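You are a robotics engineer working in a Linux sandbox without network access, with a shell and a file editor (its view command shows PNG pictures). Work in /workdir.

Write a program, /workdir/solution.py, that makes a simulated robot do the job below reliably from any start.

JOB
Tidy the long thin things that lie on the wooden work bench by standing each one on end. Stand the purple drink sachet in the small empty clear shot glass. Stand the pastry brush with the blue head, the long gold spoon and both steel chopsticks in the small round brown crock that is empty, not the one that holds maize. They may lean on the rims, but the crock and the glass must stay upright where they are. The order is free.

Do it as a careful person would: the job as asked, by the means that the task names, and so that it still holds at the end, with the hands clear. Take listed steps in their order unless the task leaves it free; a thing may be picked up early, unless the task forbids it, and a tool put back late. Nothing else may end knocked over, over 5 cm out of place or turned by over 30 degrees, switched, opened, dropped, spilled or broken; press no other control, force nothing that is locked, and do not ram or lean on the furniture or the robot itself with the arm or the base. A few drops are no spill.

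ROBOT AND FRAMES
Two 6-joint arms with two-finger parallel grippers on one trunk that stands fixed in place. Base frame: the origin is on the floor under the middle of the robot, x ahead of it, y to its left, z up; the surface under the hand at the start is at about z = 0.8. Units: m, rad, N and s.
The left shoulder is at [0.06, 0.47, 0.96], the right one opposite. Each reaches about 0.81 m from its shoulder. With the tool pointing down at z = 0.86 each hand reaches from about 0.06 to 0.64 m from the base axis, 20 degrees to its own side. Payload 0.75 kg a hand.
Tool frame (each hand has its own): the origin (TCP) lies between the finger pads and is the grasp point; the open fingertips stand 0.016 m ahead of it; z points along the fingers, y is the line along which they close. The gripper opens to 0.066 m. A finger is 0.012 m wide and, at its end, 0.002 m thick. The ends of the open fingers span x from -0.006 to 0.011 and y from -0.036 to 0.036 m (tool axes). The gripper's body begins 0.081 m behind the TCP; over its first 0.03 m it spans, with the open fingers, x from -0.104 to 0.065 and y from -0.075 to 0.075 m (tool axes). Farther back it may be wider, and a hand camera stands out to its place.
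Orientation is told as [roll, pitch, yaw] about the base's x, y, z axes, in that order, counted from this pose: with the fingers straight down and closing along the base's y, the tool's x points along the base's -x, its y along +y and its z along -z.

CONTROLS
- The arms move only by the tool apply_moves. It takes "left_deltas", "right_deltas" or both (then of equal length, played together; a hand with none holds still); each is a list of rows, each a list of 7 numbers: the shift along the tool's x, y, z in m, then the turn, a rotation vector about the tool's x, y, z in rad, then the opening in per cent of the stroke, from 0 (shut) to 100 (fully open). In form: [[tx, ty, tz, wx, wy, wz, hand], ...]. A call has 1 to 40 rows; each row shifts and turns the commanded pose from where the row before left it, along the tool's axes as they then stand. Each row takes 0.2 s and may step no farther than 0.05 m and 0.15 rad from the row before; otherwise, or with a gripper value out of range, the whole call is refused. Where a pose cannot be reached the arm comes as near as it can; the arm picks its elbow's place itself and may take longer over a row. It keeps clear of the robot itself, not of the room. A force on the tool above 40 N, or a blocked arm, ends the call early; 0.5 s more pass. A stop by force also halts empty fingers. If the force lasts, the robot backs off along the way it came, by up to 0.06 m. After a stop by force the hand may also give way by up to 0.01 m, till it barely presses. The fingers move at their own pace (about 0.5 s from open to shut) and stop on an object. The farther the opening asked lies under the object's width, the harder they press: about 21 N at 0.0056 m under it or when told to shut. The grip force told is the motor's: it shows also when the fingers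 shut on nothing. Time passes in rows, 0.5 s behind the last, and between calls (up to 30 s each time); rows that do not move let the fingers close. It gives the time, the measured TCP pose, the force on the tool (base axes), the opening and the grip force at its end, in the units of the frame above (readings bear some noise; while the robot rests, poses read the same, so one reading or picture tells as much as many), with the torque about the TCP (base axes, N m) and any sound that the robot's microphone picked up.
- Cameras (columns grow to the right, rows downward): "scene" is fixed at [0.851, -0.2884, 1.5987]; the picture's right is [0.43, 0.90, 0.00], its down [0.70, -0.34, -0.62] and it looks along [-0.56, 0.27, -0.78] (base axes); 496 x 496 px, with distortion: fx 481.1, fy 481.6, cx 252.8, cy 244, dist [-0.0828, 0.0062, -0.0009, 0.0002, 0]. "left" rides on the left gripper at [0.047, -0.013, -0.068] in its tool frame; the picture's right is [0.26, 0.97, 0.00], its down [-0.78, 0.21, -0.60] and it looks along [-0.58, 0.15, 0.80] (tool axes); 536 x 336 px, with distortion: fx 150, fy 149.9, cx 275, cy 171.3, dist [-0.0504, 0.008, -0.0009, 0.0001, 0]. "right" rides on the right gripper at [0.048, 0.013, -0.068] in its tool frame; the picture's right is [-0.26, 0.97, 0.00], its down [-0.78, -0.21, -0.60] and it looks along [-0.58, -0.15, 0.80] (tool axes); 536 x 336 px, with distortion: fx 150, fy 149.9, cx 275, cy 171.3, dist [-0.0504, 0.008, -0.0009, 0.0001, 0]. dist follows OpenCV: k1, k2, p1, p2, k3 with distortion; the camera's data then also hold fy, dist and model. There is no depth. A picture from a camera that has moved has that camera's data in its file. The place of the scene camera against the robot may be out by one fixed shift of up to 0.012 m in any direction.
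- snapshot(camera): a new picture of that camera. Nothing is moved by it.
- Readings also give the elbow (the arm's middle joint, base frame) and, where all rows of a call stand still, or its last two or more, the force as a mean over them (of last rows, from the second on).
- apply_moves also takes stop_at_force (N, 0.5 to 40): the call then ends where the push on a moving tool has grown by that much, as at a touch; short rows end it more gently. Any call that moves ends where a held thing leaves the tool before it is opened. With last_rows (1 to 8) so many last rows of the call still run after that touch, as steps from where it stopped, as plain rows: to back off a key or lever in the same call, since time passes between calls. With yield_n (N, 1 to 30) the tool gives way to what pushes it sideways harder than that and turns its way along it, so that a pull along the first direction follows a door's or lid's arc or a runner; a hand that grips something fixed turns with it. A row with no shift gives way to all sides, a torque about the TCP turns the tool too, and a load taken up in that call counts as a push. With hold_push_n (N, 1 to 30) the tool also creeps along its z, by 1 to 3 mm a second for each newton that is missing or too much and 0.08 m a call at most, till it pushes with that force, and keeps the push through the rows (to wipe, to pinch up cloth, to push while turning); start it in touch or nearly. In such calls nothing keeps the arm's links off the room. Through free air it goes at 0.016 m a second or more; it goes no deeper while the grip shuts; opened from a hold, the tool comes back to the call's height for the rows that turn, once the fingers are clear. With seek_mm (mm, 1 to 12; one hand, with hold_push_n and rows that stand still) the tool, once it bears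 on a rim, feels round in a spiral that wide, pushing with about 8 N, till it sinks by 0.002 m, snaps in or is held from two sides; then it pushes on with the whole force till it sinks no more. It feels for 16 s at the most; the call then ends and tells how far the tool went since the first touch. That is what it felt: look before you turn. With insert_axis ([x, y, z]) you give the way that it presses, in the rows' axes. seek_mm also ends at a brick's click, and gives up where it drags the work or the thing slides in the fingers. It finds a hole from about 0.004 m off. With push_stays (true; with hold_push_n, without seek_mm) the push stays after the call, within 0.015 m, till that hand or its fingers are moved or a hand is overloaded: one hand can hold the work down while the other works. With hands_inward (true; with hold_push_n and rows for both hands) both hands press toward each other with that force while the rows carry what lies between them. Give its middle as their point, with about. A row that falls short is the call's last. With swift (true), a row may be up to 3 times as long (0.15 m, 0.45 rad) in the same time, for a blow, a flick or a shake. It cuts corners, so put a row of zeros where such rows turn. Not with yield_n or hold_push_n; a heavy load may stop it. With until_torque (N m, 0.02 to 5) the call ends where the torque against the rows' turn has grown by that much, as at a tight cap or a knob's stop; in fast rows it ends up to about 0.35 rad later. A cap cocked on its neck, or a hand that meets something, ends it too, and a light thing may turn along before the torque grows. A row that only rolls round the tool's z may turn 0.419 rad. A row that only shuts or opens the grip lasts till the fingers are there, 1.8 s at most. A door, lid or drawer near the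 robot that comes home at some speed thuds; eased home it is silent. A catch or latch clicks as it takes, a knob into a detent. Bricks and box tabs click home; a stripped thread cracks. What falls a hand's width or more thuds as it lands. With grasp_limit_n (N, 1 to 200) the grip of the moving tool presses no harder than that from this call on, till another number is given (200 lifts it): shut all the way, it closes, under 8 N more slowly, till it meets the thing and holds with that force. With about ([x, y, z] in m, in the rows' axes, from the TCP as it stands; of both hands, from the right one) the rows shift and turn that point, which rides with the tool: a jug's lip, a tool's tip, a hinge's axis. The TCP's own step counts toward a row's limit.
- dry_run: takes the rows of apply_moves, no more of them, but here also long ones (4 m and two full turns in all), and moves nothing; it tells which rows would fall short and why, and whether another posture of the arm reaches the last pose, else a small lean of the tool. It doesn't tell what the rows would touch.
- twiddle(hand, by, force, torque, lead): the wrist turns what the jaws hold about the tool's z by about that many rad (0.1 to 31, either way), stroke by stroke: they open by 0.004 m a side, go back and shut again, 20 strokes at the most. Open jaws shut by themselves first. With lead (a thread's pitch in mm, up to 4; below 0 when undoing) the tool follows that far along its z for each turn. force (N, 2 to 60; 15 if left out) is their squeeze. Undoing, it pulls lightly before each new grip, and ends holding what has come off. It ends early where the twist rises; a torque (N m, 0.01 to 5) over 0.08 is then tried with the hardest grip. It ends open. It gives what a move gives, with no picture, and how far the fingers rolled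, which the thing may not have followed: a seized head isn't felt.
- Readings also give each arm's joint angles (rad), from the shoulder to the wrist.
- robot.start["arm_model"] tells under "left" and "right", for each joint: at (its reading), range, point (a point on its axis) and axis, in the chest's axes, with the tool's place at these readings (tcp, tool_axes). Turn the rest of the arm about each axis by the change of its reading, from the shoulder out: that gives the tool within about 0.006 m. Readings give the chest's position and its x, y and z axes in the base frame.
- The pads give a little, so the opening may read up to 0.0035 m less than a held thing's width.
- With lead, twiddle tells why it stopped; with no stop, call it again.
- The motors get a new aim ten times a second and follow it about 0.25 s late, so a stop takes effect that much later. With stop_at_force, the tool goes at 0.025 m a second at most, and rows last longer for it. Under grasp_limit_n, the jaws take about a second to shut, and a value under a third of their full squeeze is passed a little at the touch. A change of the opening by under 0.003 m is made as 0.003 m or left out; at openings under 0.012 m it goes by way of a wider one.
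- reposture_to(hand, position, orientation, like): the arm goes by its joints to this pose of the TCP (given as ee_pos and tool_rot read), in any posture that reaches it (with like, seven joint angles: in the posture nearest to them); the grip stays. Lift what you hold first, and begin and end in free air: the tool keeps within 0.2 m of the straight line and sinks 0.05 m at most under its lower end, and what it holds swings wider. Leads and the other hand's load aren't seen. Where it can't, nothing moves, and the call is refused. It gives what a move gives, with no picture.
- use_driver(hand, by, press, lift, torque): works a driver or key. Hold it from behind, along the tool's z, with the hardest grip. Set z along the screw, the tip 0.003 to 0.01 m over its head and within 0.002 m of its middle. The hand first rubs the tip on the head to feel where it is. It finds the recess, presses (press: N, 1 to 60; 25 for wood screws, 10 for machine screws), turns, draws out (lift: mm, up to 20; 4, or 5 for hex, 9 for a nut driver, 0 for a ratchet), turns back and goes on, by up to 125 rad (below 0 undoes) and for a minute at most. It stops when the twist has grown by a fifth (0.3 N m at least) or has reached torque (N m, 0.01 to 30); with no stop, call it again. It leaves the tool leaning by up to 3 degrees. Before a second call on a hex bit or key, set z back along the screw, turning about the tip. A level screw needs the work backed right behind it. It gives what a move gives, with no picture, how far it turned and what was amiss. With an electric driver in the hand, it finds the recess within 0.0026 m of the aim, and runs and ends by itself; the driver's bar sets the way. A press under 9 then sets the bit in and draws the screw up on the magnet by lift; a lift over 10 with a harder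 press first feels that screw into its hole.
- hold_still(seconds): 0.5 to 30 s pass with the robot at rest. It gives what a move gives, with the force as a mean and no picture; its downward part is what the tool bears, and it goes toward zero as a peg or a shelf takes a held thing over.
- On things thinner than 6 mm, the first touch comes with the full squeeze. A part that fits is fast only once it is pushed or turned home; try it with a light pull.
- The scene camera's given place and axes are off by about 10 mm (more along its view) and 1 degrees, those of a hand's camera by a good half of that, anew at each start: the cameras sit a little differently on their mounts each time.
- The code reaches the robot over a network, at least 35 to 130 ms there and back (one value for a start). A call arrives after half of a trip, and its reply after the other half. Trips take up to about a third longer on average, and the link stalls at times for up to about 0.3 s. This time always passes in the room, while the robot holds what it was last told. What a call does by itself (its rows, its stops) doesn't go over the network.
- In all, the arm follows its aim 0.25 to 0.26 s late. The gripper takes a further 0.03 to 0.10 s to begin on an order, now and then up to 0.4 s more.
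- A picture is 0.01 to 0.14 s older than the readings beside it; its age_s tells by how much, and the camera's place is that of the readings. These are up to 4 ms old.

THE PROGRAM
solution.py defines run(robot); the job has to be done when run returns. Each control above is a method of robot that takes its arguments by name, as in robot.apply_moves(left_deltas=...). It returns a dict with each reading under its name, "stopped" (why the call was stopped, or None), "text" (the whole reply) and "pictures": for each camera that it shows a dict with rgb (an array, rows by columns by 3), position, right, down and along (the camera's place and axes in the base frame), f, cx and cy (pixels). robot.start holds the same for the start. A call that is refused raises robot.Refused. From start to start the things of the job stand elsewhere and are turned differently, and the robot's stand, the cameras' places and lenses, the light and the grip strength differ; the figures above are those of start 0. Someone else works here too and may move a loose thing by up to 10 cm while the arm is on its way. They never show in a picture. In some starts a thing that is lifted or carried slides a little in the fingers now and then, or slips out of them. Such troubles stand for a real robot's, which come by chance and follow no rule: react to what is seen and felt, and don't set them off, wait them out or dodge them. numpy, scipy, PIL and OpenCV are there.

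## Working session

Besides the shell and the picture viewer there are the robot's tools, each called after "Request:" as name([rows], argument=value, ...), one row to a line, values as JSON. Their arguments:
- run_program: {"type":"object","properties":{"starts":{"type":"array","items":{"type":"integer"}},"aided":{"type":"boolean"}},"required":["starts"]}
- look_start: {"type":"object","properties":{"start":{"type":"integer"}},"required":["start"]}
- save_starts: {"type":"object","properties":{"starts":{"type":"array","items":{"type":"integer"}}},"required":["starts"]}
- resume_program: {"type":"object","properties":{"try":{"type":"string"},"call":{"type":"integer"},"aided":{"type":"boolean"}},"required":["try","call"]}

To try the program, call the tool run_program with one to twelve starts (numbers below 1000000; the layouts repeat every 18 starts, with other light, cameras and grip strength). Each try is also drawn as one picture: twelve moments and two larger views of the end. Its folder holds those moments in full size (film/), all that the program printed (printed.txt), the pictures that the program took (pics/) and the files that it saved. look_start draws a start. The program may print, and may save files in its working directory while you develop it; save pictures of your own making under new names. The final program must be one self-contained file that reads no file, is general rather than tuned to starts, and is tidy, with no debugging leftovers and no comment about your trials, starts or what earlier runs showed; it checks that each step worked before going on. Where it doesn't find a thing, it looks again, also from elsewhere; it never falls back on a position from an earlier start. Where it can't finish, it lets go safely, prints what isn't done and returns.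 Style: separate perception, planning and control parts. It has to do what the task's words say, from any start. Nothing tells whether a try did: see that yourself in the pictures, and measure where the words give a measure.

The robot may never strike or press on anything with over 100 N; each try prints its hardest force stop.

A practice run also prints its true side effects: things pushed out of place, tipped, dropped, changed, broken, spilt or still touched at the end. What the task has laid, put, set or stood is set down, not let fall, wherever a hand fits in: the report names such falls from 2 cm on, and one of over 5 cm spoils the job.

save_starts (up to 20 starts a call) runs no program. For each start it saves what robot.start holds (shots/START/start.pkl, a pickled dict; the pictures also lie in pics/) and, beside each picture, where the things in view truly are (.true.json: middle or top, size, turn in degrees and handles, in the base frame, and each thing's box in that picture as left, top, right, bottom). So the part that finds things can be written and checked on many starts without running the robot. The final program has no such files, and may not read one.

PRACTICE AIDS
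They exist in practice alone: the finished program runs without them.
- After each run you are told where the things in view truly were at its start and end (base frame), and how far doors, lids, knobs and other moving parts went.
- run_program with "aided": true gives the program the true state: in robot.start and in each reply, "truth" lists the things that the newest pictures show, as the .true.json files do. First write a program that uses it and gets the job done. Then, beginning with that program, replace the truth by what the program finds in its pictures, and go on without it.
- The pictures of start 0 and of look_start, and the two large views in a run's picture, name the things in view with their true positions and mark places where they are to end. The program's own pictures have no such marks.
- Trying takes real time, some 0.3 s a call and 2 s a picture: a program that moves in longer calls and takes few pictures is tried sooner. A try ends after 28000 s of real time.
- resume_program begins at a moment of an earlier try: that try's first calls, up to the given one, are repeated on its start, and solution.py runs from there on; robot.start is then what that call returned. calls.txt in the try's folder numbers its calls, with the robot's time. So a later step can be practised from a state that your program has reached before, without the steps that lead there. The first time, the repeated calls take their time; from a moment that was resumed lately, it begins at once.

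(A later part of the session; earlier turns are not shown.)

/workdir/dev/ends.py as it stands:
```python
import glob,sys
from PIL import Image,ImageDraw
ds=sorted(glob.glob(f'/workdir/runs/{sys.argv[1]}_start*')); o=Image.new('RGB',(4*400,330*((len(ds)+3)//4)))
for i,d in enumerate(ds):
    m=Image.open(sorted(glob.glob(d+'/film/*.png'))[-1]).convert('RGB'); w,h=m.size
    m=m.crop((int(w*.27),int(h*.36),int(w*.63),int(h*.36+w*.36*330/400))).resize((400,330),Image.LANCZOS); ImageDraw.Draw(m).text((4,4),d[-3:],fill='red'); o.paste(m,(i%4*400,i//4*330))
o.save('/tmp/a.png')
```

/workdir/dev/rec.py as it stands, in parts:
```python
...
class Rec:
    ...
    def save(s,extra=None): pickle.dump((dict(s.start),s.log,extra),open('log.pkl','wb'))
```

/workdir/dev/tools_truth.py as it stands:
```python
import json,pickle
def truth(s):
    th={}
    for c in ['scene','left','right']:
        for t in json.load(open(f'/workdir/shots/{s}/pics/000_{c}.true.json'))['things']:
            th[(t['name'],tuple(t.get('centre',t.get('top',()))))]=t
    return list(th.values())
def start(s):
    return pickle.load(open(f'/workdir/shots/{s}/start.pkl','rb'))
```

Request:
run_program(starts=[800,801,802,803,804,805,806,807,808,809,810,811])

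```text
start 800: the program ran to its end; ended at 402 s after 184 calls; force stops 0; side effects: none; picture: runs/045_start800/film.png
truly, at the start (base frame, m): drink sachet middle [0.518, -0.139, 0.804], turned 172.0 degrees; shot top [0.583, 0.01, 0.808], turned -8.0 degrees; pastry brush middle [0.483, -0.284, 0.806], turned 160.0 degrees; long spoon middle [0.502, 0.462, 0.802], turned 144.0 degrees; steel chopstick middle [0.488, -0.165, 0.802], turned 0.0 degrees; steel chopstick middle [0.51, 0.3, 0.802], turned -180.0 degrees; thick wooden board middle [0.7, -0.76, 0.814], turned -90.0 degrees; small crock middle [0.443, 0.029, 0.851], turned -128.0 degrees; small crock middle [0.695, -1.07, 0.851], turned 90.0 degrees; small glass middle [0.584, 0.01, 0.828], turned -8.0 degrees; dried maize ear middle [0.808, -0.902, 0.815], turned -86.0 degrees
truly, at the end (base frame, m): drink sachet middle [0.588, 0.026, 0.867], turned 76.0 degrees; shot top [0.583, 0.01, 0.808], turned -8.0 degrees; pastry brush middle [0.441, -0.004, 0.907], turned 89.0 degrees; crock top [0.443, 0.029, 0.805], turned -128.0 degrees; long spoon middle [0.45, 0.064, 0.909], turned -103.0 degrees; steel chopstick middle [0.477, 0.04, 0.917], turned -165.0 degrees; steel chopstick middle [0.407, 0.033, 0.916], turned -173.0 degrees
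truly, parts that move: hand vacuum power button slides from 0 (shut) to 2 (open) mm: -0 at the start, -0 to -0 on the way, -0 at the end
Done: each thing was seen to stand in its vessel.

start 801: the program ran to its end; ended at 454 s after 194 calls; force stops 0; side effects: none; picture: runs/045_start801/film.png
truly, at the start (base frame, m): drink sachet middle [0.496, -0.239, 0.804], turned 33.0 degrees; shot top [0.63, -0.138, 0.808], turned 99.0 degrees; pastry brush middle [0.504, -0.436, 0.806], turned -148.0 degrees; long spoon middle [0.464, 0.344, 0.802], turned -174.0 degrees; steel chopstick middle [0.503, -0.323, 0.802], turned -13.0 degrees; steel chopstick middle [0.445, 0.14, 0.802], turned 20.0 degrees; small crock middle [0.489, -0.022, 0.851], turned 41.0 degrees; rice wine bowl middle [0.68, 0.092, 0.823], turned 90.0 degrees; soybean measuring cup middle [0.685, 0.22, 0.85], turned -90.0 degrees; small glass middle [0.63, -0.137, 0.828], turned 99.0 degrees; steel cup middle [0.705, -0.04, 0.839], turned 90.0 degrees
truly, at the end (base frame, m): drink sachet middle [0.648, -0.14, 0.868], turned 176.0 degrees; shot top [0.632, -0.139, 0.808], turned 99.0 degrees; pastry brush middle [0.49, -0.056, 0.907], turned 92.0 degrees; crock top [0.489, -0.022, 0.805], turned 41.0 degrees; long spoon middle [0.49, 0.015, 0.907], turned -92.0 degrees; steel chopstick middle [0.524, -0.015, 0.917], turned -167.0 degrees; steel chopstick middle [0.45, -0.021, 0.916], turned -163.0 degrees
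truly, parts that move: hand vacuum power button slides from 0 (shut) to 2 (open) mm: -0 at the start, -0 to -0 on the way, -0 at the end
Setback with the long spoon: it is no longer seen where it lay.
Done: each thing was seen to stand in its vessel.

start 802: the program ran to its end; ended at 412 s after 186 calls; force stops 0; side effects: none; picture: runs/045_start802/film.png
truly, at the start (base frame, m): drink sachet middle [0.411, -0.129, 0.804], turned -159.0 degrees; shot top [0.416, -0.019, 0.808], turned -160.0 degrees; pastry brush middle [0.375, -0.305, 0.806], turned -135.0 degrees; long spoon middle [0.471, 0.451, 0.802], turned -17.0 degrees; steel chopstick middle [0.517, -0.188, 0.802], turned 99.0 degrees; steel chopstick middle [0.459, 0.316, 0.802], turned -15.0 degrees; small glass middle [0.415, -0.019, 0.828], turned -160.0 degrees; small crock middle [0.463, 0.147, 0.851], turned -26.0 degrees; stone mortar middle [0.665, -0.17, 0.843], turned 90.0 degrees; tea cup middle [0.675, -0.03, 0.833], turned 90.0 degrees; steel cup middle [0.655, 0.06, 0.839], turned 90.0 degrees; side dish plate middle [0.62, -0.325, 0.81], turned 90.0 degrees; garlic clove middle [0.628, -0.325, 0.81], turned 90.0 degrees; rice wine bowl middle [0.63, 0.192, 0.823], turned 90.0 degrees; wooden pestle middle [0.715, -0.285, 0.895], turned 90.0 degrees
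truly, at the end (base frame, m): drink sachet middle [0.413, -0.001, 0.868], turned 98.0 degrees; shot top [0.415, -0.017, 0.808], turned -160.0 degrees; pastry brush middle [0.433, 0.131, 0.907], turned 30.0 degrees; crock top [0.463, 0.147, 0.805], turned -26.0 degrees; long spoon middle [0.472, 0.181, 0.908], turned -107.0 degrees; steel chopstick middle [0.471, 0.11, 0.916], turned -96.0 degrees; steel chopstick middle [0.436, 0.171, 0.917], turned -45.0 degrees
truly, parts that move: hand vacuum power button slides from 0 (shut) to 2 (open) mm: -0 at the start, -0 to -0 on the way, -0 at the end
Done: each thing was seen to stand in its vessel.

start 803: the program ran to its end; ended at 516 s after 238 calls; force stops 0; side effects: none; picture: runs/045_start803/film.png
truly, at the start (base frame, m): drink sachet middle [0.506, -0.207, 0.804], turned -173.0 degrees; shot top [0.569, -0.027, 0.808], turned -162.0 degrees; pastry brush middle [0.353, -0.413, 0.806], turned -57.0 degrees; long spoon middle [0.393, 0.387, 0.802], turned -178.0 degrees; steel chopstick middle [0.45, -0.28, 0.802], turned -180.0 degrees; steel chopstick middle [0.526, 0.312, 0.802], turned 89.0 degrees; small crock middle [0.449, 0.062, 0.851], turned 173.0 degrees; soybean measuring cup middle [0.635, 0.22, 0.85], turned -90.0 degrees; rice wine bowl middle [0.63, 0.092, 0.823], turned 90.0 degrees; small glass middle [0.568, -0.027, 0.828], turned -162.0 degrees; steel cup middle [0.655, -0.04, 0.839], turned 90.0 degrees; tea cup middle [0.675, -0.13, 0.833], turned 90.0 degrees; fresh tofu block middle [0.763, 0.175, 0.828]; stone mortar middle [0.665, -0.27, 0.843], turned 90.0 degrees; steel tofu tray middle [0.763, 0.12, 0.807], turned -90.0 degrees; fresh tofu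 block middle [0.763, 0.065, 0.828]
truly, at the end (base frame, m): drink sachet middle [0.574, -0.011, 0.867], turned 76.0 degrees; shot top [0.569, -0.027, 0.808], turned -162.0 degrees; pastry brush middle [0.457, 0.095, 0.906], turned -100.0 degrees; crock top [0.449, 0.062, 0.805], turned 173.0 degrees; long spoon middle [0.422, 0.037, 0.907], turned 54.0 degrees; steel chopstick middle [0.467, 0.026, 0.912], turned -65.0 degrees; steel chopstick middle [0.411, 0.071, 0.915], turned 167.0 degrees; garlic clove middle [0.604, -0.425, 0.81], turned 90.0 degrees; side dish plate middle [0.62, -0.425, 0.81], turned 90.0 degrees; garlic clove middle [0.628, -0.425, 0.81], turned 90.0 degrees; hand vacuum middle [0.536, 0.75, 0.821], turned -180.0 degrees
truly, parts that move: hand vacuum power button slides from 0 (shut) to 2 (open) mm: -0 at the start, -0 to -0 on the way, -0 at the end
Setback with the long spoon: it is no longer seen where it lay.
Setback with the steel chopstick: something is in its way down.
Done: each thing was seen to stand in its vessel.

start 804: the program ran to its end; ended at 495 s after 233 calls; force stops 0; side effects: none; picture: runs/045_start804/film.png
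truly, at the start (base frame, m): drink sachet middle [0.362, -0.177, 0.804], turned -141.0 degrees; shot top [0.542, -0.181, 0.808], turned 99.0 degrees; pastry brush middle [0.474, -0.362, 0.806], turned -129.0 degrees; long spoon middle [0.438, 0.361, 0.802], turned -35.0 degrees; steel chopstick middle [0.45, -0.23, 0.802], turned -180.0 degrees; steel chopstick middle [0.46, 0.25, 0.802], turned -180.0 degrees; small crock middle [0.422, 0.025, 0.851], turned 55.0 degrees; rice wine bowl middle [0.63, 0.142, 0.823], turned 90.0 degrees; small glass middle [0.542, -0.18, 0.828], turned 99.0 degrees; steel cup middle [0.655, 0.01, 0.839], turned 90.0 degrees; soybean measuring cup middle [0.635, 0.27, 0.85], turned -90.0 degrees; tea cup middle [0.675, -0.08, 0.833], turned 90.0 degrees
truly, at the end (base frame, m): drink sachet middle [0.548, -0.165, 0.867], turned 66.0 degrees; shot top [0.542, -0.181, 0.808], turned 99.0 degrees; pastry brush middle [0.422, -0.009, 0.907], turned 87.0 degrees; crock top [0.422, 0.025, 0.805], turned 55.0 degrees; long spoon middle [0.433, 0.059, 0.908], turned -106.0 degrees; steel chopstick middle [0.458, 0.026, 0.916], turned -7.0 degrees; steel chopstick middle [0.387, 0.033, 0.916], turned 173.0 degrees; garlic clove middle [0.604, -0.375, 0.81], turned 90.0 degrees
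truly, parts that move: hand vacuum power button slides from 0 (shut) to 2 (open) mm: -0 at the start, -0 to -0 on the way, -0 at the end
Setback with the drink sachet: it fell out of its vessel.
Done: each thing was seen to stand in its vessel.

start 805: the program ran to its end; ended at 394 s after 180 calls; force stops 0; side effects: none; picture: runs/045_start805/film.png
truly, at the start (base frame, m): drink sachet middle [0.48, -0.13, 0.804], turned -180.0 degrees; shot top [0.453, -0.066, 0.808], turned -152.0 degrees; pastry brush middle [0.449, -0.368, 0.806], turned -43.0 degrees; long spoon middle [0.391, 0.444, 0.802], turned 7.0 degrees; steel chopstick middle [0.438, -0.182, 0.802], turned -7.0 degrees; steel chopstick middle [0.396, 0.23, 0.802], turned -136.0 degrees; small crock middle [0.53, 0.05, 0.851], turned 90.0 degrees; small glass middle [0.452, -0.067, 0.828], turned -152.0 degrees; rice wine bowl middle [0.63, 0.192, 0.823], turned 90.0 degrees; soybean measuring cup middle [0.635, 0.32, 0.85], turned -90.0 degrees; steel cup middle [0.655, 0.06, 0.839], turned 90.0 degrees; stone mortar middle [0.665, -0.17, 0.843], turned 90.0 degrees; tea cup middle [0.675, -0.03, 0.833], turned 90.0 degrees; garlic clove middle [0.604, -0.325, 0.81], turned 90.0 degrees; side dish plate middle [0.62, -0.325, 0.81], turned 90.0 degrees; garlic clove middle [0.628, -0.325, 0.81], turned 90.0 degrees
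truly, at the end (base frame, m): drink sachet middle [0.457, -0.05, 0.867], turned 77.0 degrees; shot top [0.453, -0.066, 0.808], turned -152.0 degrees; pastry brush middle [0.533, 0.017, 0.907], turned 93.0 degrees; crock top [0.53, 0.05, 0.805], turned 90.0 degrees; long spoon middle [0.521, 0.084, 0.908], turned -70.0 degrees; steel chopstick middle [0.492, 0.047, 0.917], turned 26.0 degrees; steel chopstick middle [0.564, 0.04, 0.917], turned -15.0 degrees; hand vacuum power button middle [0.456, 0.85, 0.897], slid to -0.0 (shut 0.0, open 0.002)
truly, parts that move: hand vacuum power button slides from 0 (shut) to 2 (open) mm: -0 at the start, -0 to -0 on the way, -0 at the end
Done: each thing was seen to stand in its vessel.

start 806: the program ran to its end; ended at 416 s after 184 calls; force stops 0; side effects: none; picture: runs/045_start806/film.png
truly, at the start (base frame, m): drink sachet middle [0.466, -0.197, 0.804], turned -55.0 degrees; shot top [0.578, -0.108, 0.808], turned -170.0 degrees; pastry brush middle [0.401, -0.421, 0.806], turned 39.0 degrees; long spoon middle [0.5, 0.359, 0.802], turned -9.0 degrees; steel chopstick middle [0.45, -0.28, 0.802], turned -180.0 degrees; steel chopstick middle [0.46, 0.117, 0.802], turned -44.0 degrees; small crock middle [0.453, -0.044, 0.851], turned -13.0 degrees; small glass middle [0.577, -0.108, 0.828], turned -170.0 degrees; rice wine bowl middle [0.63, 0.092, 0.823], turned 90.0 degrees; soybean measuring cup middle [0.635, 0.22, 0.85], turned -90.0 degrees; steel cup middle [0.655, -0.04, 0.839], turned 90.0 degrees; stone mortar middle [0.665, -0.27, 0.843], turned 90.0 degrees; tea cup middle [0.675, -0.13, 0.833], turned 90.0 degrees
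truly, at the end (base frame, m): drink sachet middle [0.588, -0.094, 0.867], turned 53.0 degrees; shot top [0.578, -0.108, 0.808], turned -170.0 degrees; pastry brush middle [0.485, -0.035, 0.907], turned -165.0 degrees; crock top [0.453, -0.044, 0.805], turned -13.0 degrees; long spoon middle [0.417, -0.035, 0.908], turned -11.0 degrees; steel chopstick middle [0.447, -0.082, 0.916], turned -81.0 degrees; steel chopstick middle [0.453, -0.008, 0.917], turned -85.0 degrees; hand vacuum power button middle [0.456, 0.75, 0.897], slid to -0.0 (shut 0.0, open 0.002); garlic clove middle [0.604, -0.425, 0.81], turned 90.0 degrees; side dish plate middle [0.62, -0.425, 0.81], turned 90.0 degrees; garlic clove middle [0.628, -0.425, 0.81], turned 90.0 degrees; hand vacuum middle [0.536, 0.75, 0.821], turned -180.0 degrees
truly, parts that move: hand vacuum power button slides from 0 (shut) to 2 (open) mm: -0 at the start, -0 to -0 on the way, -0 at the end
Done: each thing was seen to stand in its vessel.

start 807: the program ran to its end; ended at 462 s after 216 calls; force stops 0; side effects: none; picture: runs/045_start807/film.png
truly, at the start (base frame, m): drink sachet middle [0.48, -0.18, 0.804], turned -180.0 degrees; shot top [0.488, -0.128, 0.808], turned -5.0 degrees; pastry brush middle [0.447, -0.419, 0.806], turned 45.0 degrees; long spoon middle [0.455, 0.421, 0.802], turned 91.0 degrees; steel chopstick middle [0.466, -0.281, 0.802], turned -180.0 degrees; steel chopstick middle [0.424, 0.209, 0.802], turned -25.0 degrees; small crock middle [0.464, -0.007, 0.851], turned -92.0 degrees; small glass middle [0.489, -0.128, 0.828], turned -5.0 degrees; rice wine bowl middle [0.63, 0.142, 0.823], turned 90.0 degrees; soybean measuring cup middle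 [0.635, 0.27, 0.85], turned -90.0 degrees; steel cup middle [0.655, 0.01, 0.839], turned 90.0 degrees; tea cup middle [0.675, -0.08, 0.833], turned 90.0 degrees
truly, at the end (base frame, m): drink sachet middle [0.492, -0.112, 0.867], turned 77.0 degrees; shot top [0.488, -0.128, 0.808], turned -5.0 degrees; pastry brush middle [0.496, 0.001, 0.907], turned -161.0 degrees; crock top [0.464, -0.007, 0.805], turned -92.0 degrees; long spoon middle [0.428, 0.0, 0.908], turned -10.0 degrees; steel chopstick middle [0.46, -0.044, 0.917], turned -108.0 degrees; steel chopstick middle [0.463, 0.031, 0.916], turned -84.0 degrees; garlic clove middle [0.604, -0.375, 0.81], turned 90.0 degrees; side dish plate middle [0.62, -0.375, 0.81], turned 90.0 degrees
truly, parts that move: hand vacuum power button slides from 0 (shut) to 2 (open) mm: -0 at the start, -0 to -0 on the way, -0 at the end
Setback with the drink sachet: it is no longer seen where it lay.
Setback with the pastry brush: a move was stopped (stopped in row 6 (right hand): the held thing left the tool; the commanded pose is now the measured one).
Done: each thing was seen to stand in its vessel.

start 808: the program ran to its end; ended at 390 s after 176 calls; force stops 0; side effects: none; picture: runs/045_start808/film.png
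truly, at the start (base frame, m): drink sachet middle [0.448, -0.181, 0.804], turned 126.0 degrees; shot top [0.536, -0.167, 0.808], turned 166.0 degrees; pastry brush middle [0.472, -0.387, 0.806], turned -51.0 degrees; long spoon middle [0.399, 0.324, 0.802], turned -74.0 degrees; steel chopstick middle [0.364, -0.225, 0.802], turned 86.0 degrees; steel chopstick middle [0.46, 0.2, 0.802], turned -180.0 degrees; small crock middle [0.45, -0.008, 0.851], turned 128.0 degrees; small glass middle [0.535, -0.167, 0.828], turned 166.0 degrees; rice wine bowl middle [0.63, 0.092, 0.823], turned 90.0 degrees; steel cup middle [0.655, -0.04, 0.839], turned 90.0 degrees; soybean measuring cup middle [0.635, 0.22, 0.85], turned -90.0 degrees; stone mortar middle [0.665, -0.27, 0.843], turned 90.0 degrees; garlic clove middle [0.604, -0.425, 0.81], turned 90.0 degrees; tea cup middle [0.675, -0.13, 0.833], turned 90.0 degrees; side dish plate middle [0.62, -0.425, 0.81], turned 90.0 degrees; garlic clove middle [0.628, -0.425, 0.81], turned 90.0 degrees
truly, at the end (base frame, m): drink sachet middle [0.554, -0.174, 0.867], turned 158.0 degrees; shot top [0.538, -0.169, 0.808], turned 166.0 degrees; pastry brush middle [0.482, 0.001, 0.907], turned -166.0 degrees; crock top [0.45, -0.008, 0.805], turned 128.0 degrees; long spoon middle [0.414, -0.002, 0.908], turned -11.0 degrees; steel chopstick middle [0.447, -0.047, 0.916], turned -71.0 degrees; steel chopstick middle [0.451, 0.029, 0.917], turned 77.0 degrees; garlic clove middle [0.604, -0.425, 0.81], turned 90.0 degrees; side dish plate middle [0.62, -0.425, 0.81], turned 90.0 degrees; garlic clove middle [0.628, -0.425, 0.81], turned 90.0 degrees
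truly, parts that move: hand vacuum power button slides from 0 (shut) to 2 (open) mm: -0 at the start, -0 to -0 on the way, -0 at the end
Setback with the drink sachet: it is no longer seen where it lay.
Done: each thing was seen to stand in its vessel.

start 809: the program ran to its end; ended at 550 s after 242 calls; force stops 0; side effects: none; picture: runs/045_start809/film.png
truly, at the start (base frame, m): drink sachet middle [0.48, -0.18, 0.804], turned -180.0 degrees; shot top [0.516, -0.109, 0.808], turned 59.0 degrees; pastry brush middle [0.39, -0.357, 0.806], turned 67.0 degrees; long spoon middle [0.393, 0.345, 0.802], turned -27.0 degrees; steel chopstick middle [0.467, -0.226, 0.802], turned 172.0 degrees; steel chopstick middle [0.421, 0.13, 0.802], turned 2.0 degrees; small glass middle [0.517, -0.108, 0.828], turned 59.0 degrees; small crock middle [0.477, 0.013, 0.851], turned -14.0 degrees; stone mortar middle [0.665, -0.22, 0.843], turned 90.0 degrees; tea cup middle [0.675, -0.08, 0.833], turned 90.0 degrees; steel cup middle [0.655, 0.01, 0.839], turned 90.0 degrees; rice wine bowl middle [0.63, 0.142, 0.823], turned 90.0 degrees; side dish plate middle [0.62, -0.375, 0.81], turned 90.0 degrees; garlic clove middle [0.628, -0.375, 0.81], turned 90.0 degrees
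truly, at the end (base frame, m): drink sachet middle [0.519, -0.092, 0.867], turned 77.0 degrees; shot top [0.516, -0.109, 0.808], turned 59.0 degrees; pastry brush middle [0.446, 0.005, 0.907], turned 24.0 degrees; crock top [0.477, 0.013, 0.805], turned -14.0 degrees; long spoon middle [0.481, 0.049, 0.909], turned -91.0 degrees; steel chopstick middle [0.473, -0.026, 0.915], turned -91.0 degrees; steel chopstick middle [0.507, -0.004, 0.917], turned 149.0 degrees; garlic clove middle [0.604, -0.375, 0.81], turned 90.0 degrees
truly, parts that move: hand vacuum power button slides from 0 (shut) to 2 (open) mm: -0 at the start, -0 to -0 on the way, -0 at the end
Setback with the pastry brush: it keeps moving in the fingers.
Setback with the pastry brush: the fingers closed to 0.0000 m, which is not its width.
Not confirmed: a steel chopstick was let go in the crock, but wasn't seen there afterwards.

start 810: the program ran to its end; ended at 401 s after 180 calls; force stops 0; side effects: none; picture: runs/045_start810/film.png
truly, at the start (base frame, m): drink sachet middle [0.514, -0.194, 0.804], turned 4.0 degrees; shot top [0.53, -0.099, 0.808], turned -3.0 degrees; pastry brush middle [0.376, -0.348, 0.806], turned -54.0 degrees; long spoon middle [0.434, 0.209, 0.802], turned 5.0 degrees; steel chopstick middle [0.456, -0.228, 0.802], turned 3.0 degrees; steel chopstick middle [0.402, 0.147, 0.802], turned -8.0 degrees; small crock middle [0.415, -0.089, 0.851], turned -8.0 degrees; garlic clove middle [0.604, -0.375, 0.81], turned 90.0 degrees; side dish plate middle [0.62, -0.375, 0.81], turned 90.0 degrees; small glass middle [0.531, -0.099, 0.828], turned -3.0 degrees; garlic clove middle [0.628, -0.375, 0.81], turned 90.0 degrees; stone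 mortar middle [0.665, -0.22, 0.843], turned 90.0 degrees; wooden pestle middle [0.715, -0.335, 0.895], turned 90.0 degrees; tea cup middle [0.675, -0.08, 0.833], turned 90.0 degrees; rice wine bowl middle [0.63, 0.142, 0.823], turned 90.0 degrees; steel cup middle [0.655, 0.01, 0.839], turned 90.0 degrees
truly, at the end (base frame, m): drink sachet middle [0.534, -0.082, 0.867], turned -99.0 degrees; shot top [0.53, -0.099, 0.808], turned -3.0 degrees; pastry brush middle [0.447, -0.083, 0.907], turned -166.0 degrees; crock top [0.415, -0.089, 0.805], turned -8.0 degrees; long spoon middle [0.385, -0.074, 0.908], turned -25.0 degrees; steel chopstick middle [0.417, -0.125, 0.917], turned 99.0 degrees; steel chopstick middle [0.424, -0.053, 0.917], turned -105.0 degrees; garlic clove middle [0.604, -0.375, 0.81], turned 90.0 degrees
truly, parts that move: hand vacuum power button slides from 0 (shut) to 2 (open) mm: -0 at the start, -0 to -0 on the way, -0 at the end
Done: each thing was seen to stand in its vessel.

start 811: the program ran to its end; ended at 433 s after 189 calls; force stops 0; side effects: none; picture: runs/045_start811/film.png
truly, at the start (base frame, m): drink sachet middle [0.444, -0.189, 0.804], turned -162.0 degrees; shot top [0.574, -0.007, 0.808], turned -144.0 degrees; pastry brush middle [0.356, -0.374, 0.806], turned 127.0 degrees; long spoon middle [0.408, 0.353, 0.802], turned 46.0 degrees; steel chopstick middle [0.45, -0.23, 0.802], turned -180.0 degrees; steel chopstick middle [0.44, 0.143, 0.802], turned 58.0 degrees; small crock middle [0.429, -0.072, 0.851], turned 169.0 degrees; small glass middle [0.573, -0.008, 0.828], turned -144.0 degrees; stone mortar middle [0.665, -0.22, 0.843], turned 90.0 degrees; garlic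 clove middle [0.604, -0.375, 0.81], turned 90.0 degrees; rice wine bowl middle [0.63, 0.142, 0.823], turned 90.0 degrees; tea cup middle [0.675, -0.08, 0.833], turned 90.0 degrees; side dish plate middle [0.62, -0.375, 0.81], turned 90.0 degrees; garlic clove middle [0.628, -0.375, 0.81], turned 90.0 degrees; steel cup middle [0.655, 0.01, 0.839], turned 90.0 degrees; wooden pestle middle [0.715, -0.335, 0.895], turned 90.0 degrees
truly, at the end (base frame, m): drink sachet middle [0.584, 0.006, 0.868], turned 55.0 degrees; shot top [0.574, -0.007, 0.808], turned -144.0 degrees; pastry brush middle [0.463, -0.074, 0.907], turned -178.0 degrees; crock top [0.429, -0.072, 0.805], turned 169.0 degrees; long spoon middle [0.393, -0.064, 0.908], turned -10.0 degrees; steel chopstick middle [0.424, -0.11, 0.916], turned -80.0 degrees; steel chopstick middle [0.44, -0.034, 0.914], turned -134.0 degrees; garlic clove middle [0.604, -0.375, 0.81], turned 90.0 degrees
truly, parts that move: hand vacuum power button slides from 0 (shut) to 2 (open) mm: -0 at the start, -0 to -0 on the way, -0 at the end
Setback with the long spoon: it is no longer seen where it lay.
Done: each thing was seen to stand in its vessel.
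```

```bash
cd /workdir && python dev/ends.py 045; sed -n 44,110p runs/045_start804/calls.txt | awk '{printf "%s:%s:%s  ", $1,$2,substr($4,1,4)} END{print ""}'; ls runs/045_start804/pics/*.png | sed -n 22,42p | xargs -n1 basename | tr '\n' ' '
```

```text
44:78.4:snap  45:83.2:appl  46:116.5:appl  47:122.3:appl  48:122.4:snap  49:123.8:appl  50:124.9:appl  51:125.9:appl  52:126.9:appl  53:127.7:appl  54:130.6:appl  55:130.7:snap  56:132.5:appl  57:140.4:appl  58:141.4:appl  59:141.5:snap  60:142.6:appl  61:143.6:appl  62:143.6:snap  63:145.1:appl  64:145.2:snap  65:146.7:appl  66:148.0:appl  67:149.4:appl  68:150.2:appl  69:150.2:snap  70:151.7:appl  71:154.5:appl  72:154.6:snap  73:160.0:appl  74:162.8:appl  75:162.9:snap  76:165.8:appl  77:165.9:snap  78:168.1:appl  79:168.2:snap  80:175.6:appl  81:175.7:snap  82:178.1:appl  83:178.2:snap  84:182.4:appl  85:182.5:snap  86:188.2:appl  87:188.2:snap  88:191.3:appl  89:191.4:snap  90:193.5:appl  91:193.5:snap  92:197.3:appl  93:203.6:appl  94:203.7:snap  95:205.2:appl  96:206.4:appl  97:207.4:appl  98:208.4:appl  99:209.2:appl  100:211.1:appl  101:211.2:snap  102:213.0:appl  103:220.9:appl  104:221.0:snap  105:224.3:appl  106:224.4:snap  107:226.0:appl  108:227.7:appl  109:229.0:appl  110:229.8:appl  
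053_left.png 055_left.png 061_right.png 070_left.png 075_left.png 078_left.png 080_left.png 086_left.png 089_left.png 093_right.png 095_right.png 097_right.png 100_right.png 102_right.png 104_right.png 107_right.png 109_right.png 111_right.png 115_right.png 122_left.png 126_left.png 
```

View /tmp/a.png

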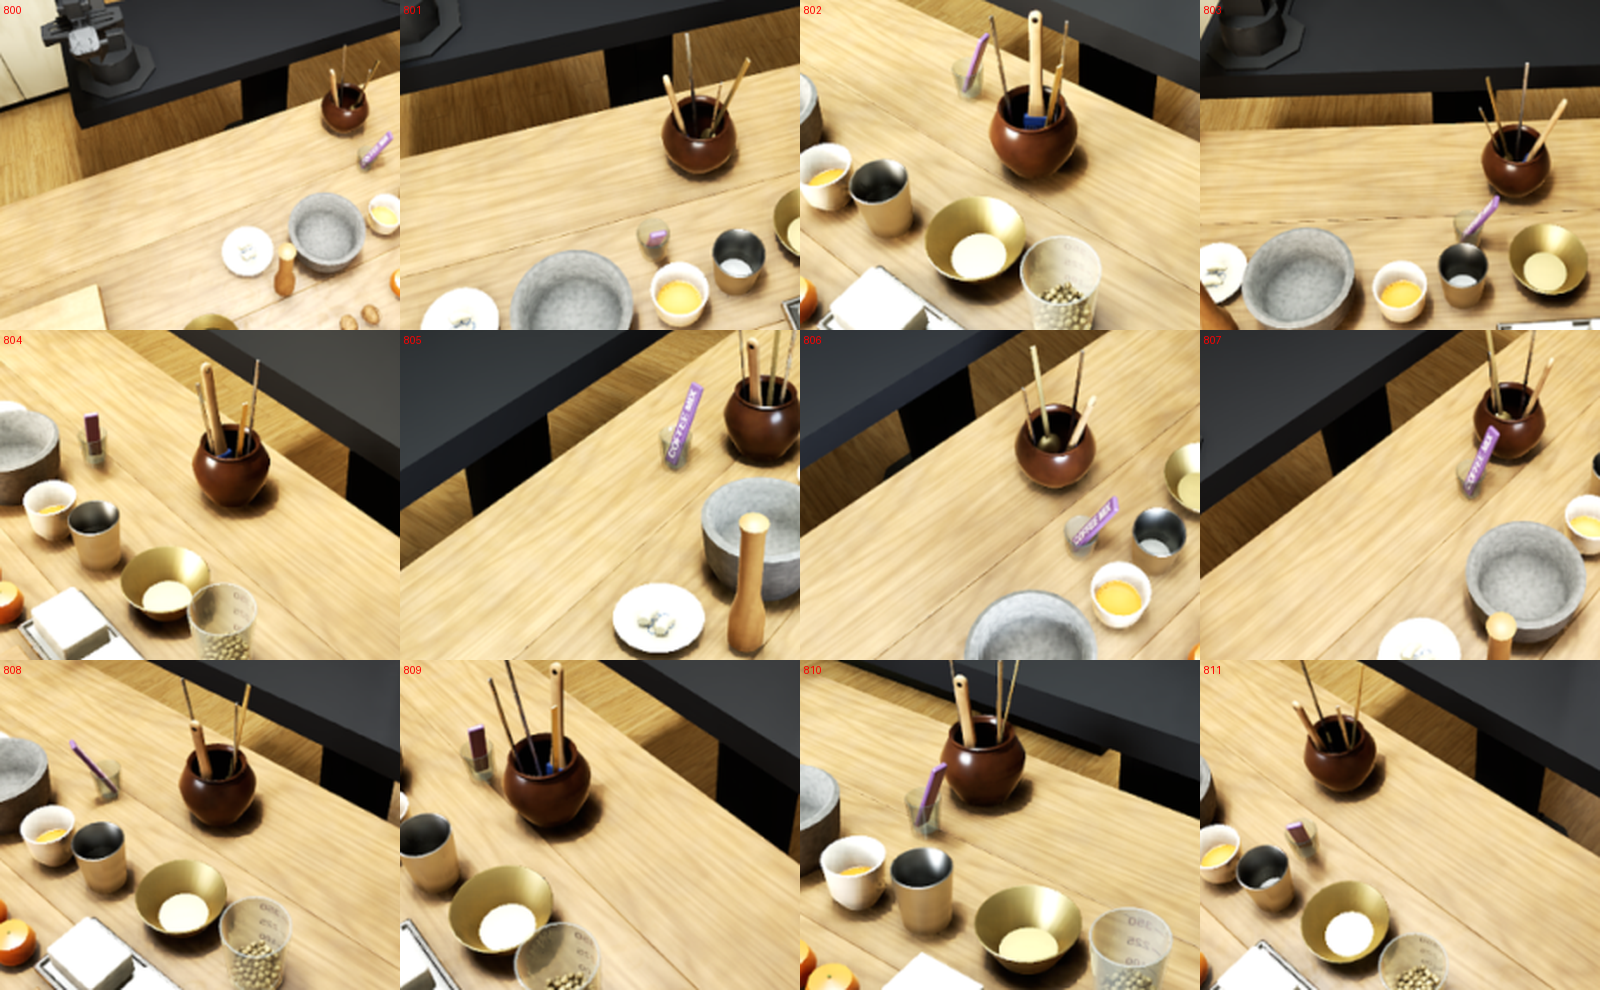

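```bash
cd /workdir && python - <<'E'
from PIL import Image,ImageDraw
names=['061_right','070_left','075_left','078_left','080_left','086_left','089_left','093_right','095_right','097_right','107_right','115_right']
im=Image.new('RGB',(536*3,336*4))
for i,n in enumerate(names):
    a=Image.open(f'runs/045_start804/pics/{n}.png').convert('RGB'); ImageDraw.Draw(a).text((4,4),n,fill='red'); im.paste(a,(536*(i%3),336*(i//3)))
im.save('/tmp/a.png')
E
```

```text
(no output)
```

View /tmp/a.png

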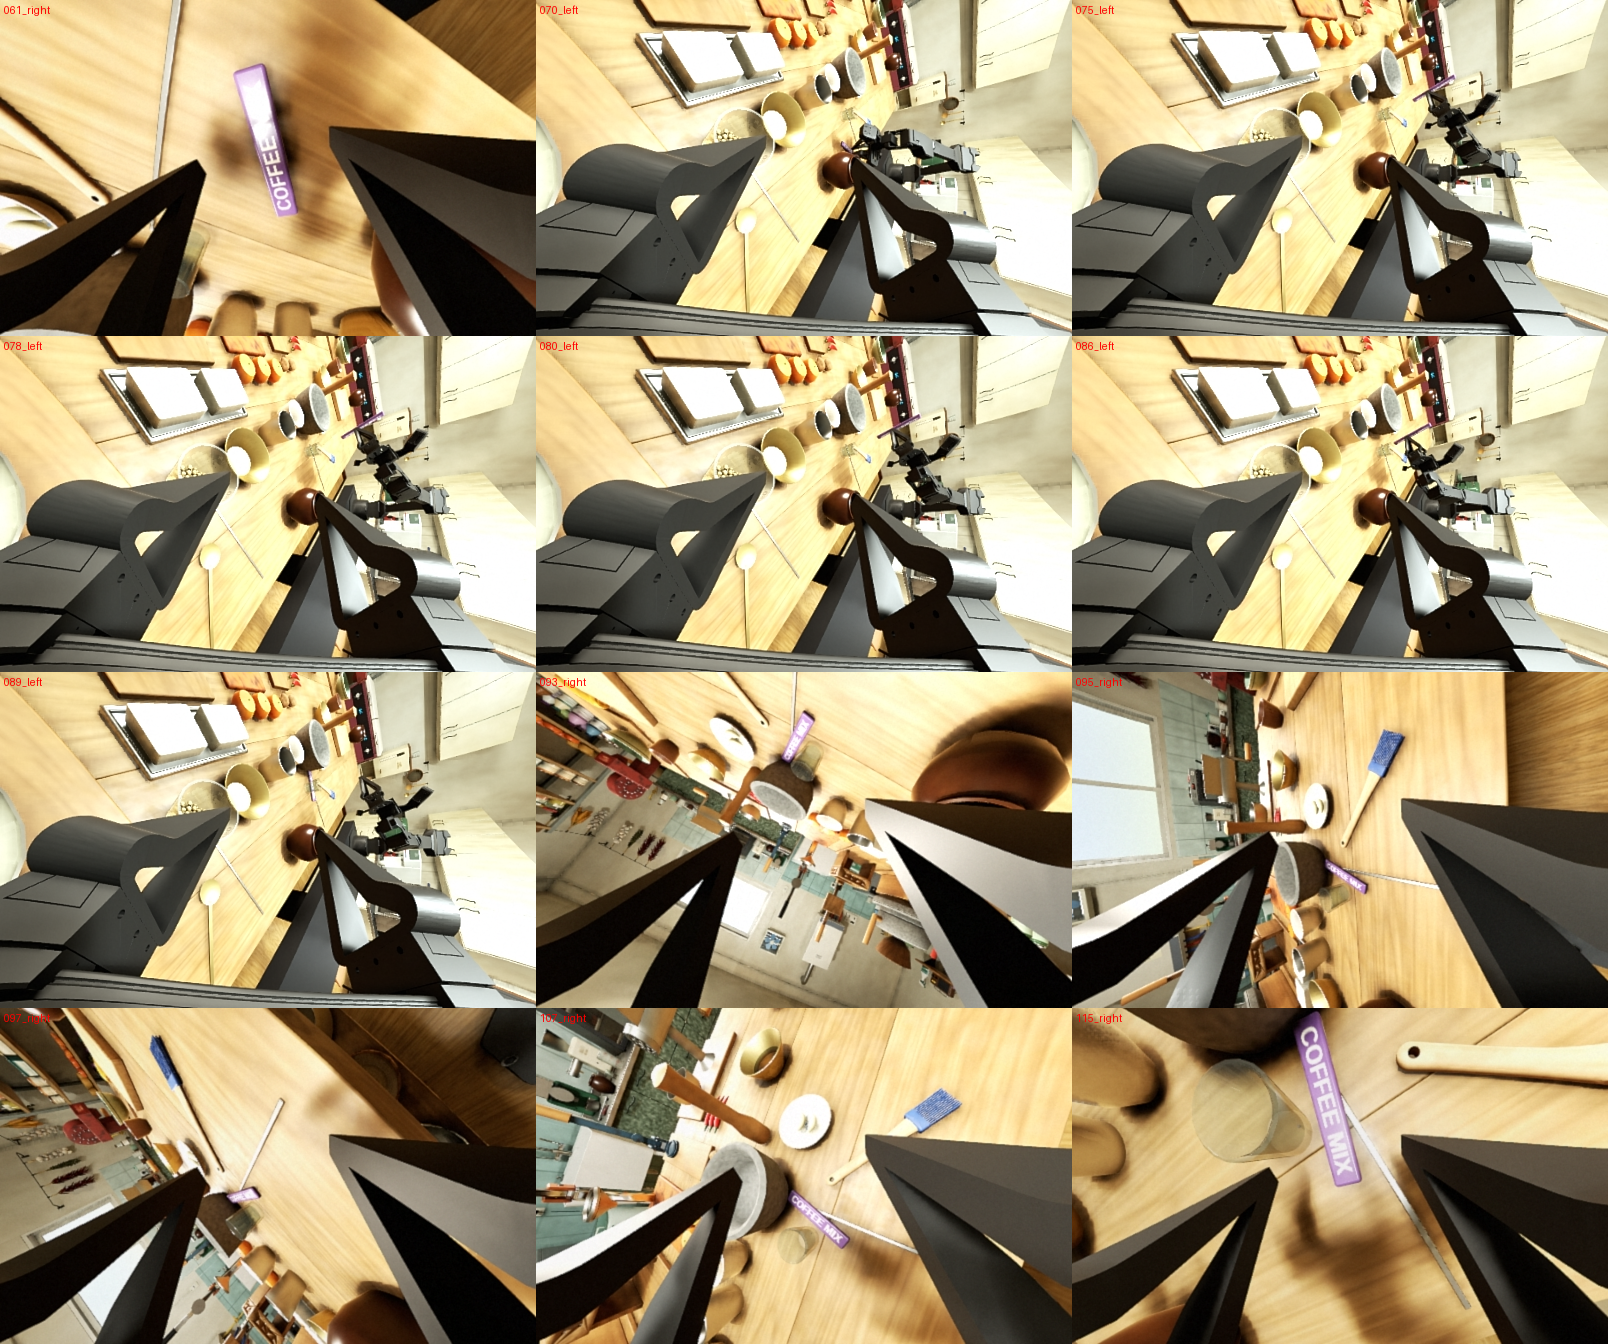

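Request:
save_starts(starts=[804,809,803])

```text
shots/804: start.pkl, pics/000_scene.true.json, pics/000_right.true.json, pics/000_left.true.json
shots/809: start.pkl, pics/000_scene.true.json, pics/000_right.true.json, pics/000_left.true.json
shots/803: start.pkl, pics/000_scene.true.json, pics/000_right.true.json, pics/000_left.true.json
```

```bash
cd /workdir && cat dev/sets.py; sed -n '/^def fit_held/,$p' src/p4_see.py; grep -n "^def \|^class " src/p4_see.py
```

```text
"""Calibrated picture sets of finished runs, from their pics folders or logs. Cached in /tmp/sets."""
import glob,json,os,pickle,sys
import main
from main import *
from PIL import Image
from tools_truth import truth
np.set_printoptions(precision=3,suppress=True,linewidth=170)
Picture.__getstate__=lambda p:{k:v for k,v in p.__dict__.items() if k!='tones'}
os.makedirs('/tmp/sets',exist_ok=True)
class Fake:
    def __init__(s,start): s.start=start
def build(run):
    f=f'/tmp/sets/{run}.pkl'
    if os.path.exists(f): return pickle.load(open(f,'rb'))
    n=int(run.split('start')[1]); d=f'/workdir/runs/{run}'
    if os.path.exists(d+'/log.pkl'): start,_,x=pickle.load(open(d+'/log.pkl','rb'))
    else: start=pickle.load(open(f'/workdir/shots/{n}/start.pkl','rb'))
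    if os.path.exists(d+'/pics'):
        rig=Rig(Fake(start)); cal=rig.calibration; pics=[]
        for j in sorted(glob.glob(d+'/pics/*.json')):
            call,hand=os.path.basename(j)[:-5].split('_')
            if call=='000' or hand not in HANDS: continue
            data=json.load(open(j)); data['rgb']=np.array(Image.open(j[:-5]+'.png').convert('RGB'))
            p=Picture(data,hand,None); pl,ax=cal.mounts[hand]; tool=p.axes@ax.T
            p.posture=cal.arms[hand].solve(p.place-tool@pl,tool); p.call=int(call); pics.append(p)
        cal.fit(pics[:20]); pics=[cal.correct(p) for p in pics]
    else: pics=x['pics']
    pickle.dump(pics,open(f,'wb')); return pics
def runs(): return sorted(os.path.basename(f)[:-4] for f in glob.glob('/tmp/sets/*.pkl'))
def true_rods(run):
    K={k.name:k for k in JOB}
    R=[Rod.lying(K[t['name']],np.r_[t['centre'][:2],np.radians(t['yaw'])]) for t in truth(int(run.split('start')[1])%18) if t['name'] in K]
    return [r for i,r in enumerate(R) if all(np.linalg.norm(r.middle-q.middle)>.005 for q in R[:i])]
def n(run):
    try: return run,len(build(run))
    except Exception as e: return run,repr(e)
if __name__=='__main__':
    import multiprocessing as mp
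    with mp.Pool(2) as p: print(p.map(n,[os.path.basename(d) for a in sys.argv[1:] for d in sorted(glob.glob('/workdir/runs/'+a+'*'))],1))
def fit_held(held, pose, vessel, pictures):
    """How a rod (tool frame) sits in the fingers, in which it may have turned, and the evidence for that."""
    tips = pose[0] + pose[1] @ held.at((np.array([np.mean(TIP_X), 0.0, TIP_Z]) - held.foot) @ held.axes[:, 0])

    def counts(points):
        return (np.linalg.norm(points - tips, axis=-1) > 0.015) & (points[..., 2] > vessel.top[2])

    rod, evidence = fit_newcomer(held.placed(*pose), tips, pose[1][:, 1], (0.6, 0.008), pictures, counts)
    return rod.seen_from(*pose), evidence


def fit_standing(rod, vessel, pictures):
    """How a rod that was let go in this pose now stands out of the vessel's mouth, and the evidence for that."""
    centre = rod.at_height(vessel.top[2])
    sight = unit((centre - pictures[0].place) * [1, 1, 0])

    def counts(points):
        return (vessel.room(points) > -0.008).all(-1, keepdims=True) & (points[..., 2] > vessel.top[2])

    found, evidence = fit_newcomer(rod, centre, sight, (0.8, 1.5 * vessel.kind.inner[-1]), pictures, counts)
    return replace(found, foot=found.at_height(rod.foot[2])), evidence


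def local_mean(image, counted, spread):
    """The mean of a map's counted cells, over about so many cells around each one."""
    weights, blur = (counted + 1e-3).astype(np.float32)[..., None], (spread, spread, 0)
    return ndimage.gaussian_filter(image * weights, blur) / ndimage.gaussian_filter(weights, blur)


class Mosaic:
    """The bench from straight above, blended from many pictures. Near, steep and unhidden views count most."""

    CELL = 0.002
    POINTS = level_grid(np.arange(0.2, 0.8, CELL), np.arange(-0.72, 0.72, CELL), BENCH_Z + 0.003)

    def __init__(self, pictures, edge=None):
        self.pictures = pictures
        total, glare, weight, views = 0.0, 0.0, 1e-3, 0
        for picture in pictures:
            tones = sample(picture.tones, picture.project(self.POINTS), np.nan)
            fade = np.minimum(ndimage.distance_transform_edt(np.isfinite(tones[..., 0])) / 10, 1.0)
            tones = np.nan_to_num(tones)
            nearness = 0.25 * (picture.place[2] - BENCH_Z) / ((self.POINTS - picture.place) ** 2).sum(-1)
            share = fade * nearness ** 3 * np.exp(2 * np.minimum(tones[..., 0], 0.0))
            total, weight, views = total + share[..., None] * tones, weight + share, views + fade * (nearness > 0.3)
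            glare = glare + share * picture.glare(self.POINTS)
        self.tones, self.glare = (total / weight[..., None]).astype(np.float32), glare / weight
        self.bare = benchlike(self.tones, 1.5) * (weight > 0.002)
        self.well_seen = views > 2.5
        self.edge = self.front_edge() if edge is None else edge
        self.on_bench = overhang(self.edge, self.POINTS) < 0

    def front_edge(self):
        """The line (x as a polynomial of y) where the floor ends and the bare bench begins."""
        steps = cv2.filter2D(benchlike(self.tones), -1, np.repeat([-1.0, 1.0], 12)[:, None] * np.ones(15))
        xs, ys = self.POINTS[steps[:125].argmax(0), 0, 0], self.POINTS[0, :, 1]
        line = np.array([0.0, np.median(xs)])
        for slack in (0.03, 0.015, 0.008, 0.004):
            line = np.polyfit(ys, xs, 1, w=1 / (1 + ((xs - np.polyval(line, ys)) / slack) ** 2))
        return line

    def at(self, image, points):
        return sample(image.astype(np.float32), (points[..., 1::-1] - self.POINTS[0, 0, 1::-1]) / self.CELL)

    def bears(self, middles, bearing):
        """Whether rods with these middles and this bearing rest on the bench, even if they stick out over its edge."""
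        return overhang(self.edge, middles) < 0.04 * abs(np.cos(bearing)) - 0.003

    def proposals(self, kind, known, count):
        """Places where a lying rod's outline, tint and bare surroundings match best, and how well they match."""
        unknown = np.abs(overhang(self.edge, self.POINTS)) > 0.005
        for thing in known:
            unknown &= thing.distance(self.POINTS) > 0.004
        slopes = np.gradient(self.tones, axis=(0, 1)) * unknown[..., None]
        sides = (self.on_bench, ~self.on_bench)
        local = sum((self.tones - local_mean(self.tones, side, 10)) * (side & unknown)[..., None] for side in sides)
        bare = np.where(unknown & self.on_bench, self.bare, 0.9)
        reach = self.CELL * round((kind.length / 2 + 0.03) / self.CELL)
        offsets = level_grid(*[np.arange(-reach, reach + 1e-6, self.CELL)] * 2, 0.0)

        def mean_over(image, weights):
            return cv2.filter2D(image.astype(np.float32), -1, weights / weights[weights > 0].sum())

        best = np.zeros((2,) + bare.shape)
        for bearing in np.radians(np.arange(0, 180 if kind.reversible else 360, 2.5)):
            station = offsets @ heading(bearing) + kind.length / 2
            beside = np.abs(offsets @ heading(bearing + np.pi / 2)) - kind.half_width(station)
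            past = np.abs(station - kind.length / 2) - kind.length / 2
            outline = np.exp(-(beside / self.CELL) ** 2) * (past < 0.03)
            shares = [(outline * part) / (outline * part).sum() for part, _ in kind.split(station)]
            across = np.linalg.norm(np.cos(bearing) * slopes[1] - np.sin(bearing) * slopes[0], axis=-1)
            along = np.linalg.norm(np.cos(bearing) * slopes[0] + np.sin(bearing) * slopes[1], axis=-1)
            match = mean_over(soft(across - along, 0.03).clip(0.0),
                              np.mean(shares, 0) - 0.3 * outline * (past > 0) / outline[past > 0].sum())
            for part, tint in kind.split(station):
                if tint:
                    match += 0.5 * mean_over(tinted(local, tint, self.glare), part & (beside < 0))
            around = mean_over(bare, np.abs(np.maximum(beside, past) - 0.016) < 0.006)
            match *= around * self.bears(self.POINTS, bearing)
            best = np.where(match > best[0], [match, np.full(bare.shape, bearing)], best)
        return [(Rod.lying(kind, np.r_[self.POINTS[i, j, :2], best[1, i, j]]), best[0, i, j])
                for i, j in peaks(best[0] * (np.abs(self.POINTS[..., :2]) < REACH).all(-1), 21, count)]

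    def find_lying(self, kind, known):
        """The best rod of this kind that is none of the known things, and the evidence for the weaker of its parts."""
        found = [(None, 0.0)]
        for proposal, match in self.proposals(kind, known, 8):
            rod, evidence, shown = fit_lying(proposal, self.pictures, 0.012)
            new = all(np.mean(thing.distance(rod.at(kind.marks)) < 0.003) < 0.4 for thing in known)
            if new and self.bears(rod.middle, rod.place[2]):
                weakest = min(mean_evidence(evidence[part], shown[part]) for part, _ in kind.split(kind.marks))
                found.append((rod, match * weakest))
        return max(found, key=lambda pair: pair[1])

    def clutter(self, known):
        """All else on the bench: whatever doesn't look bare, taken to be the taller the farther back it lies."""
        shade = local_mean(self.tones, self.bare * self.on_bench, 15)
        solid = self.on_bench & self.well_seen & (benchlike(self.tones - shade, 0.6) < 0.5)
        for thing in known:
            solid &= thing.distance(self.POINTS + 0.02 * UP) > (0.04 if thing.kind == CROCK else 0.022)
        parts, _ = ndimage.label(ndimage.binary_opening(solid, np.ones((6, 6))))
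        solid = (parts > 0) & (np.bincount(parts.ravel())[parts] * self.CELL ** 2 > 0.03 ** 2)
        solid |= self.on_bench & (np.abs(self.POINTS[..., :2]).max(-1) > 0.7)
        narrow = ndimage.distance_transform_edt(~solid) * self.CELL < 0.1
        depth = ndimage.distance_transform_edt(narrow) * self.CELL - 0.1
        heights = (depth > -0.008) * np.interp(depth, [0.04, 0.09], [BENCH_Z + 0.09, BENCH_Z + 0.2])
        return Clutter(self.at(heights, np.minimum(level_grid(Clutter.X, Clutter.Y, 0.0), self.POINTS[-2, -2])))
7:def soft(value, half):
12:def benchlike(tones, slack=1.0):
17:def vessel_outline(kind, centres, picture):
35:def vessel_mouth(kind, centres, picture):
45:def either_side(picture, points, outward):
53:def vessel_scores(kind, centres, pictures):
70:def peaks(scores, size, count):
76:def fit_vessel(vessel, pictures):
82:def vessel_candidates(kind, pictures, low, high):
91:def tones_at(points, pictures):
99:def emptiness(vessel, pictures):
112:def empty_vessels(kind, pictures, low, high):
118:def has_moved(vessel, picture):
124:def cross_sections(rods, picture):
139:def edge_evidence(inside, outside, beyond, half):
146:def tinted(steps, tint, glare):
152:def view_weights(points, picture):
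158:def lying_evidence(rods, picture):
170:def blend(evidence, weights):
176:def fit_lying(rod, pictures, leeway):
204:def mean_evidence(evidence, shown):
208:def fit_newcomer(rod, centre, normal, ranges, pictures, counts):
239:def fit_held(held, pose, vessel, pictures):
250:def fit_standing(rod, vessel, pictures):
262:def local_mean(image, counted, spread):
268:class Mosaic:
```

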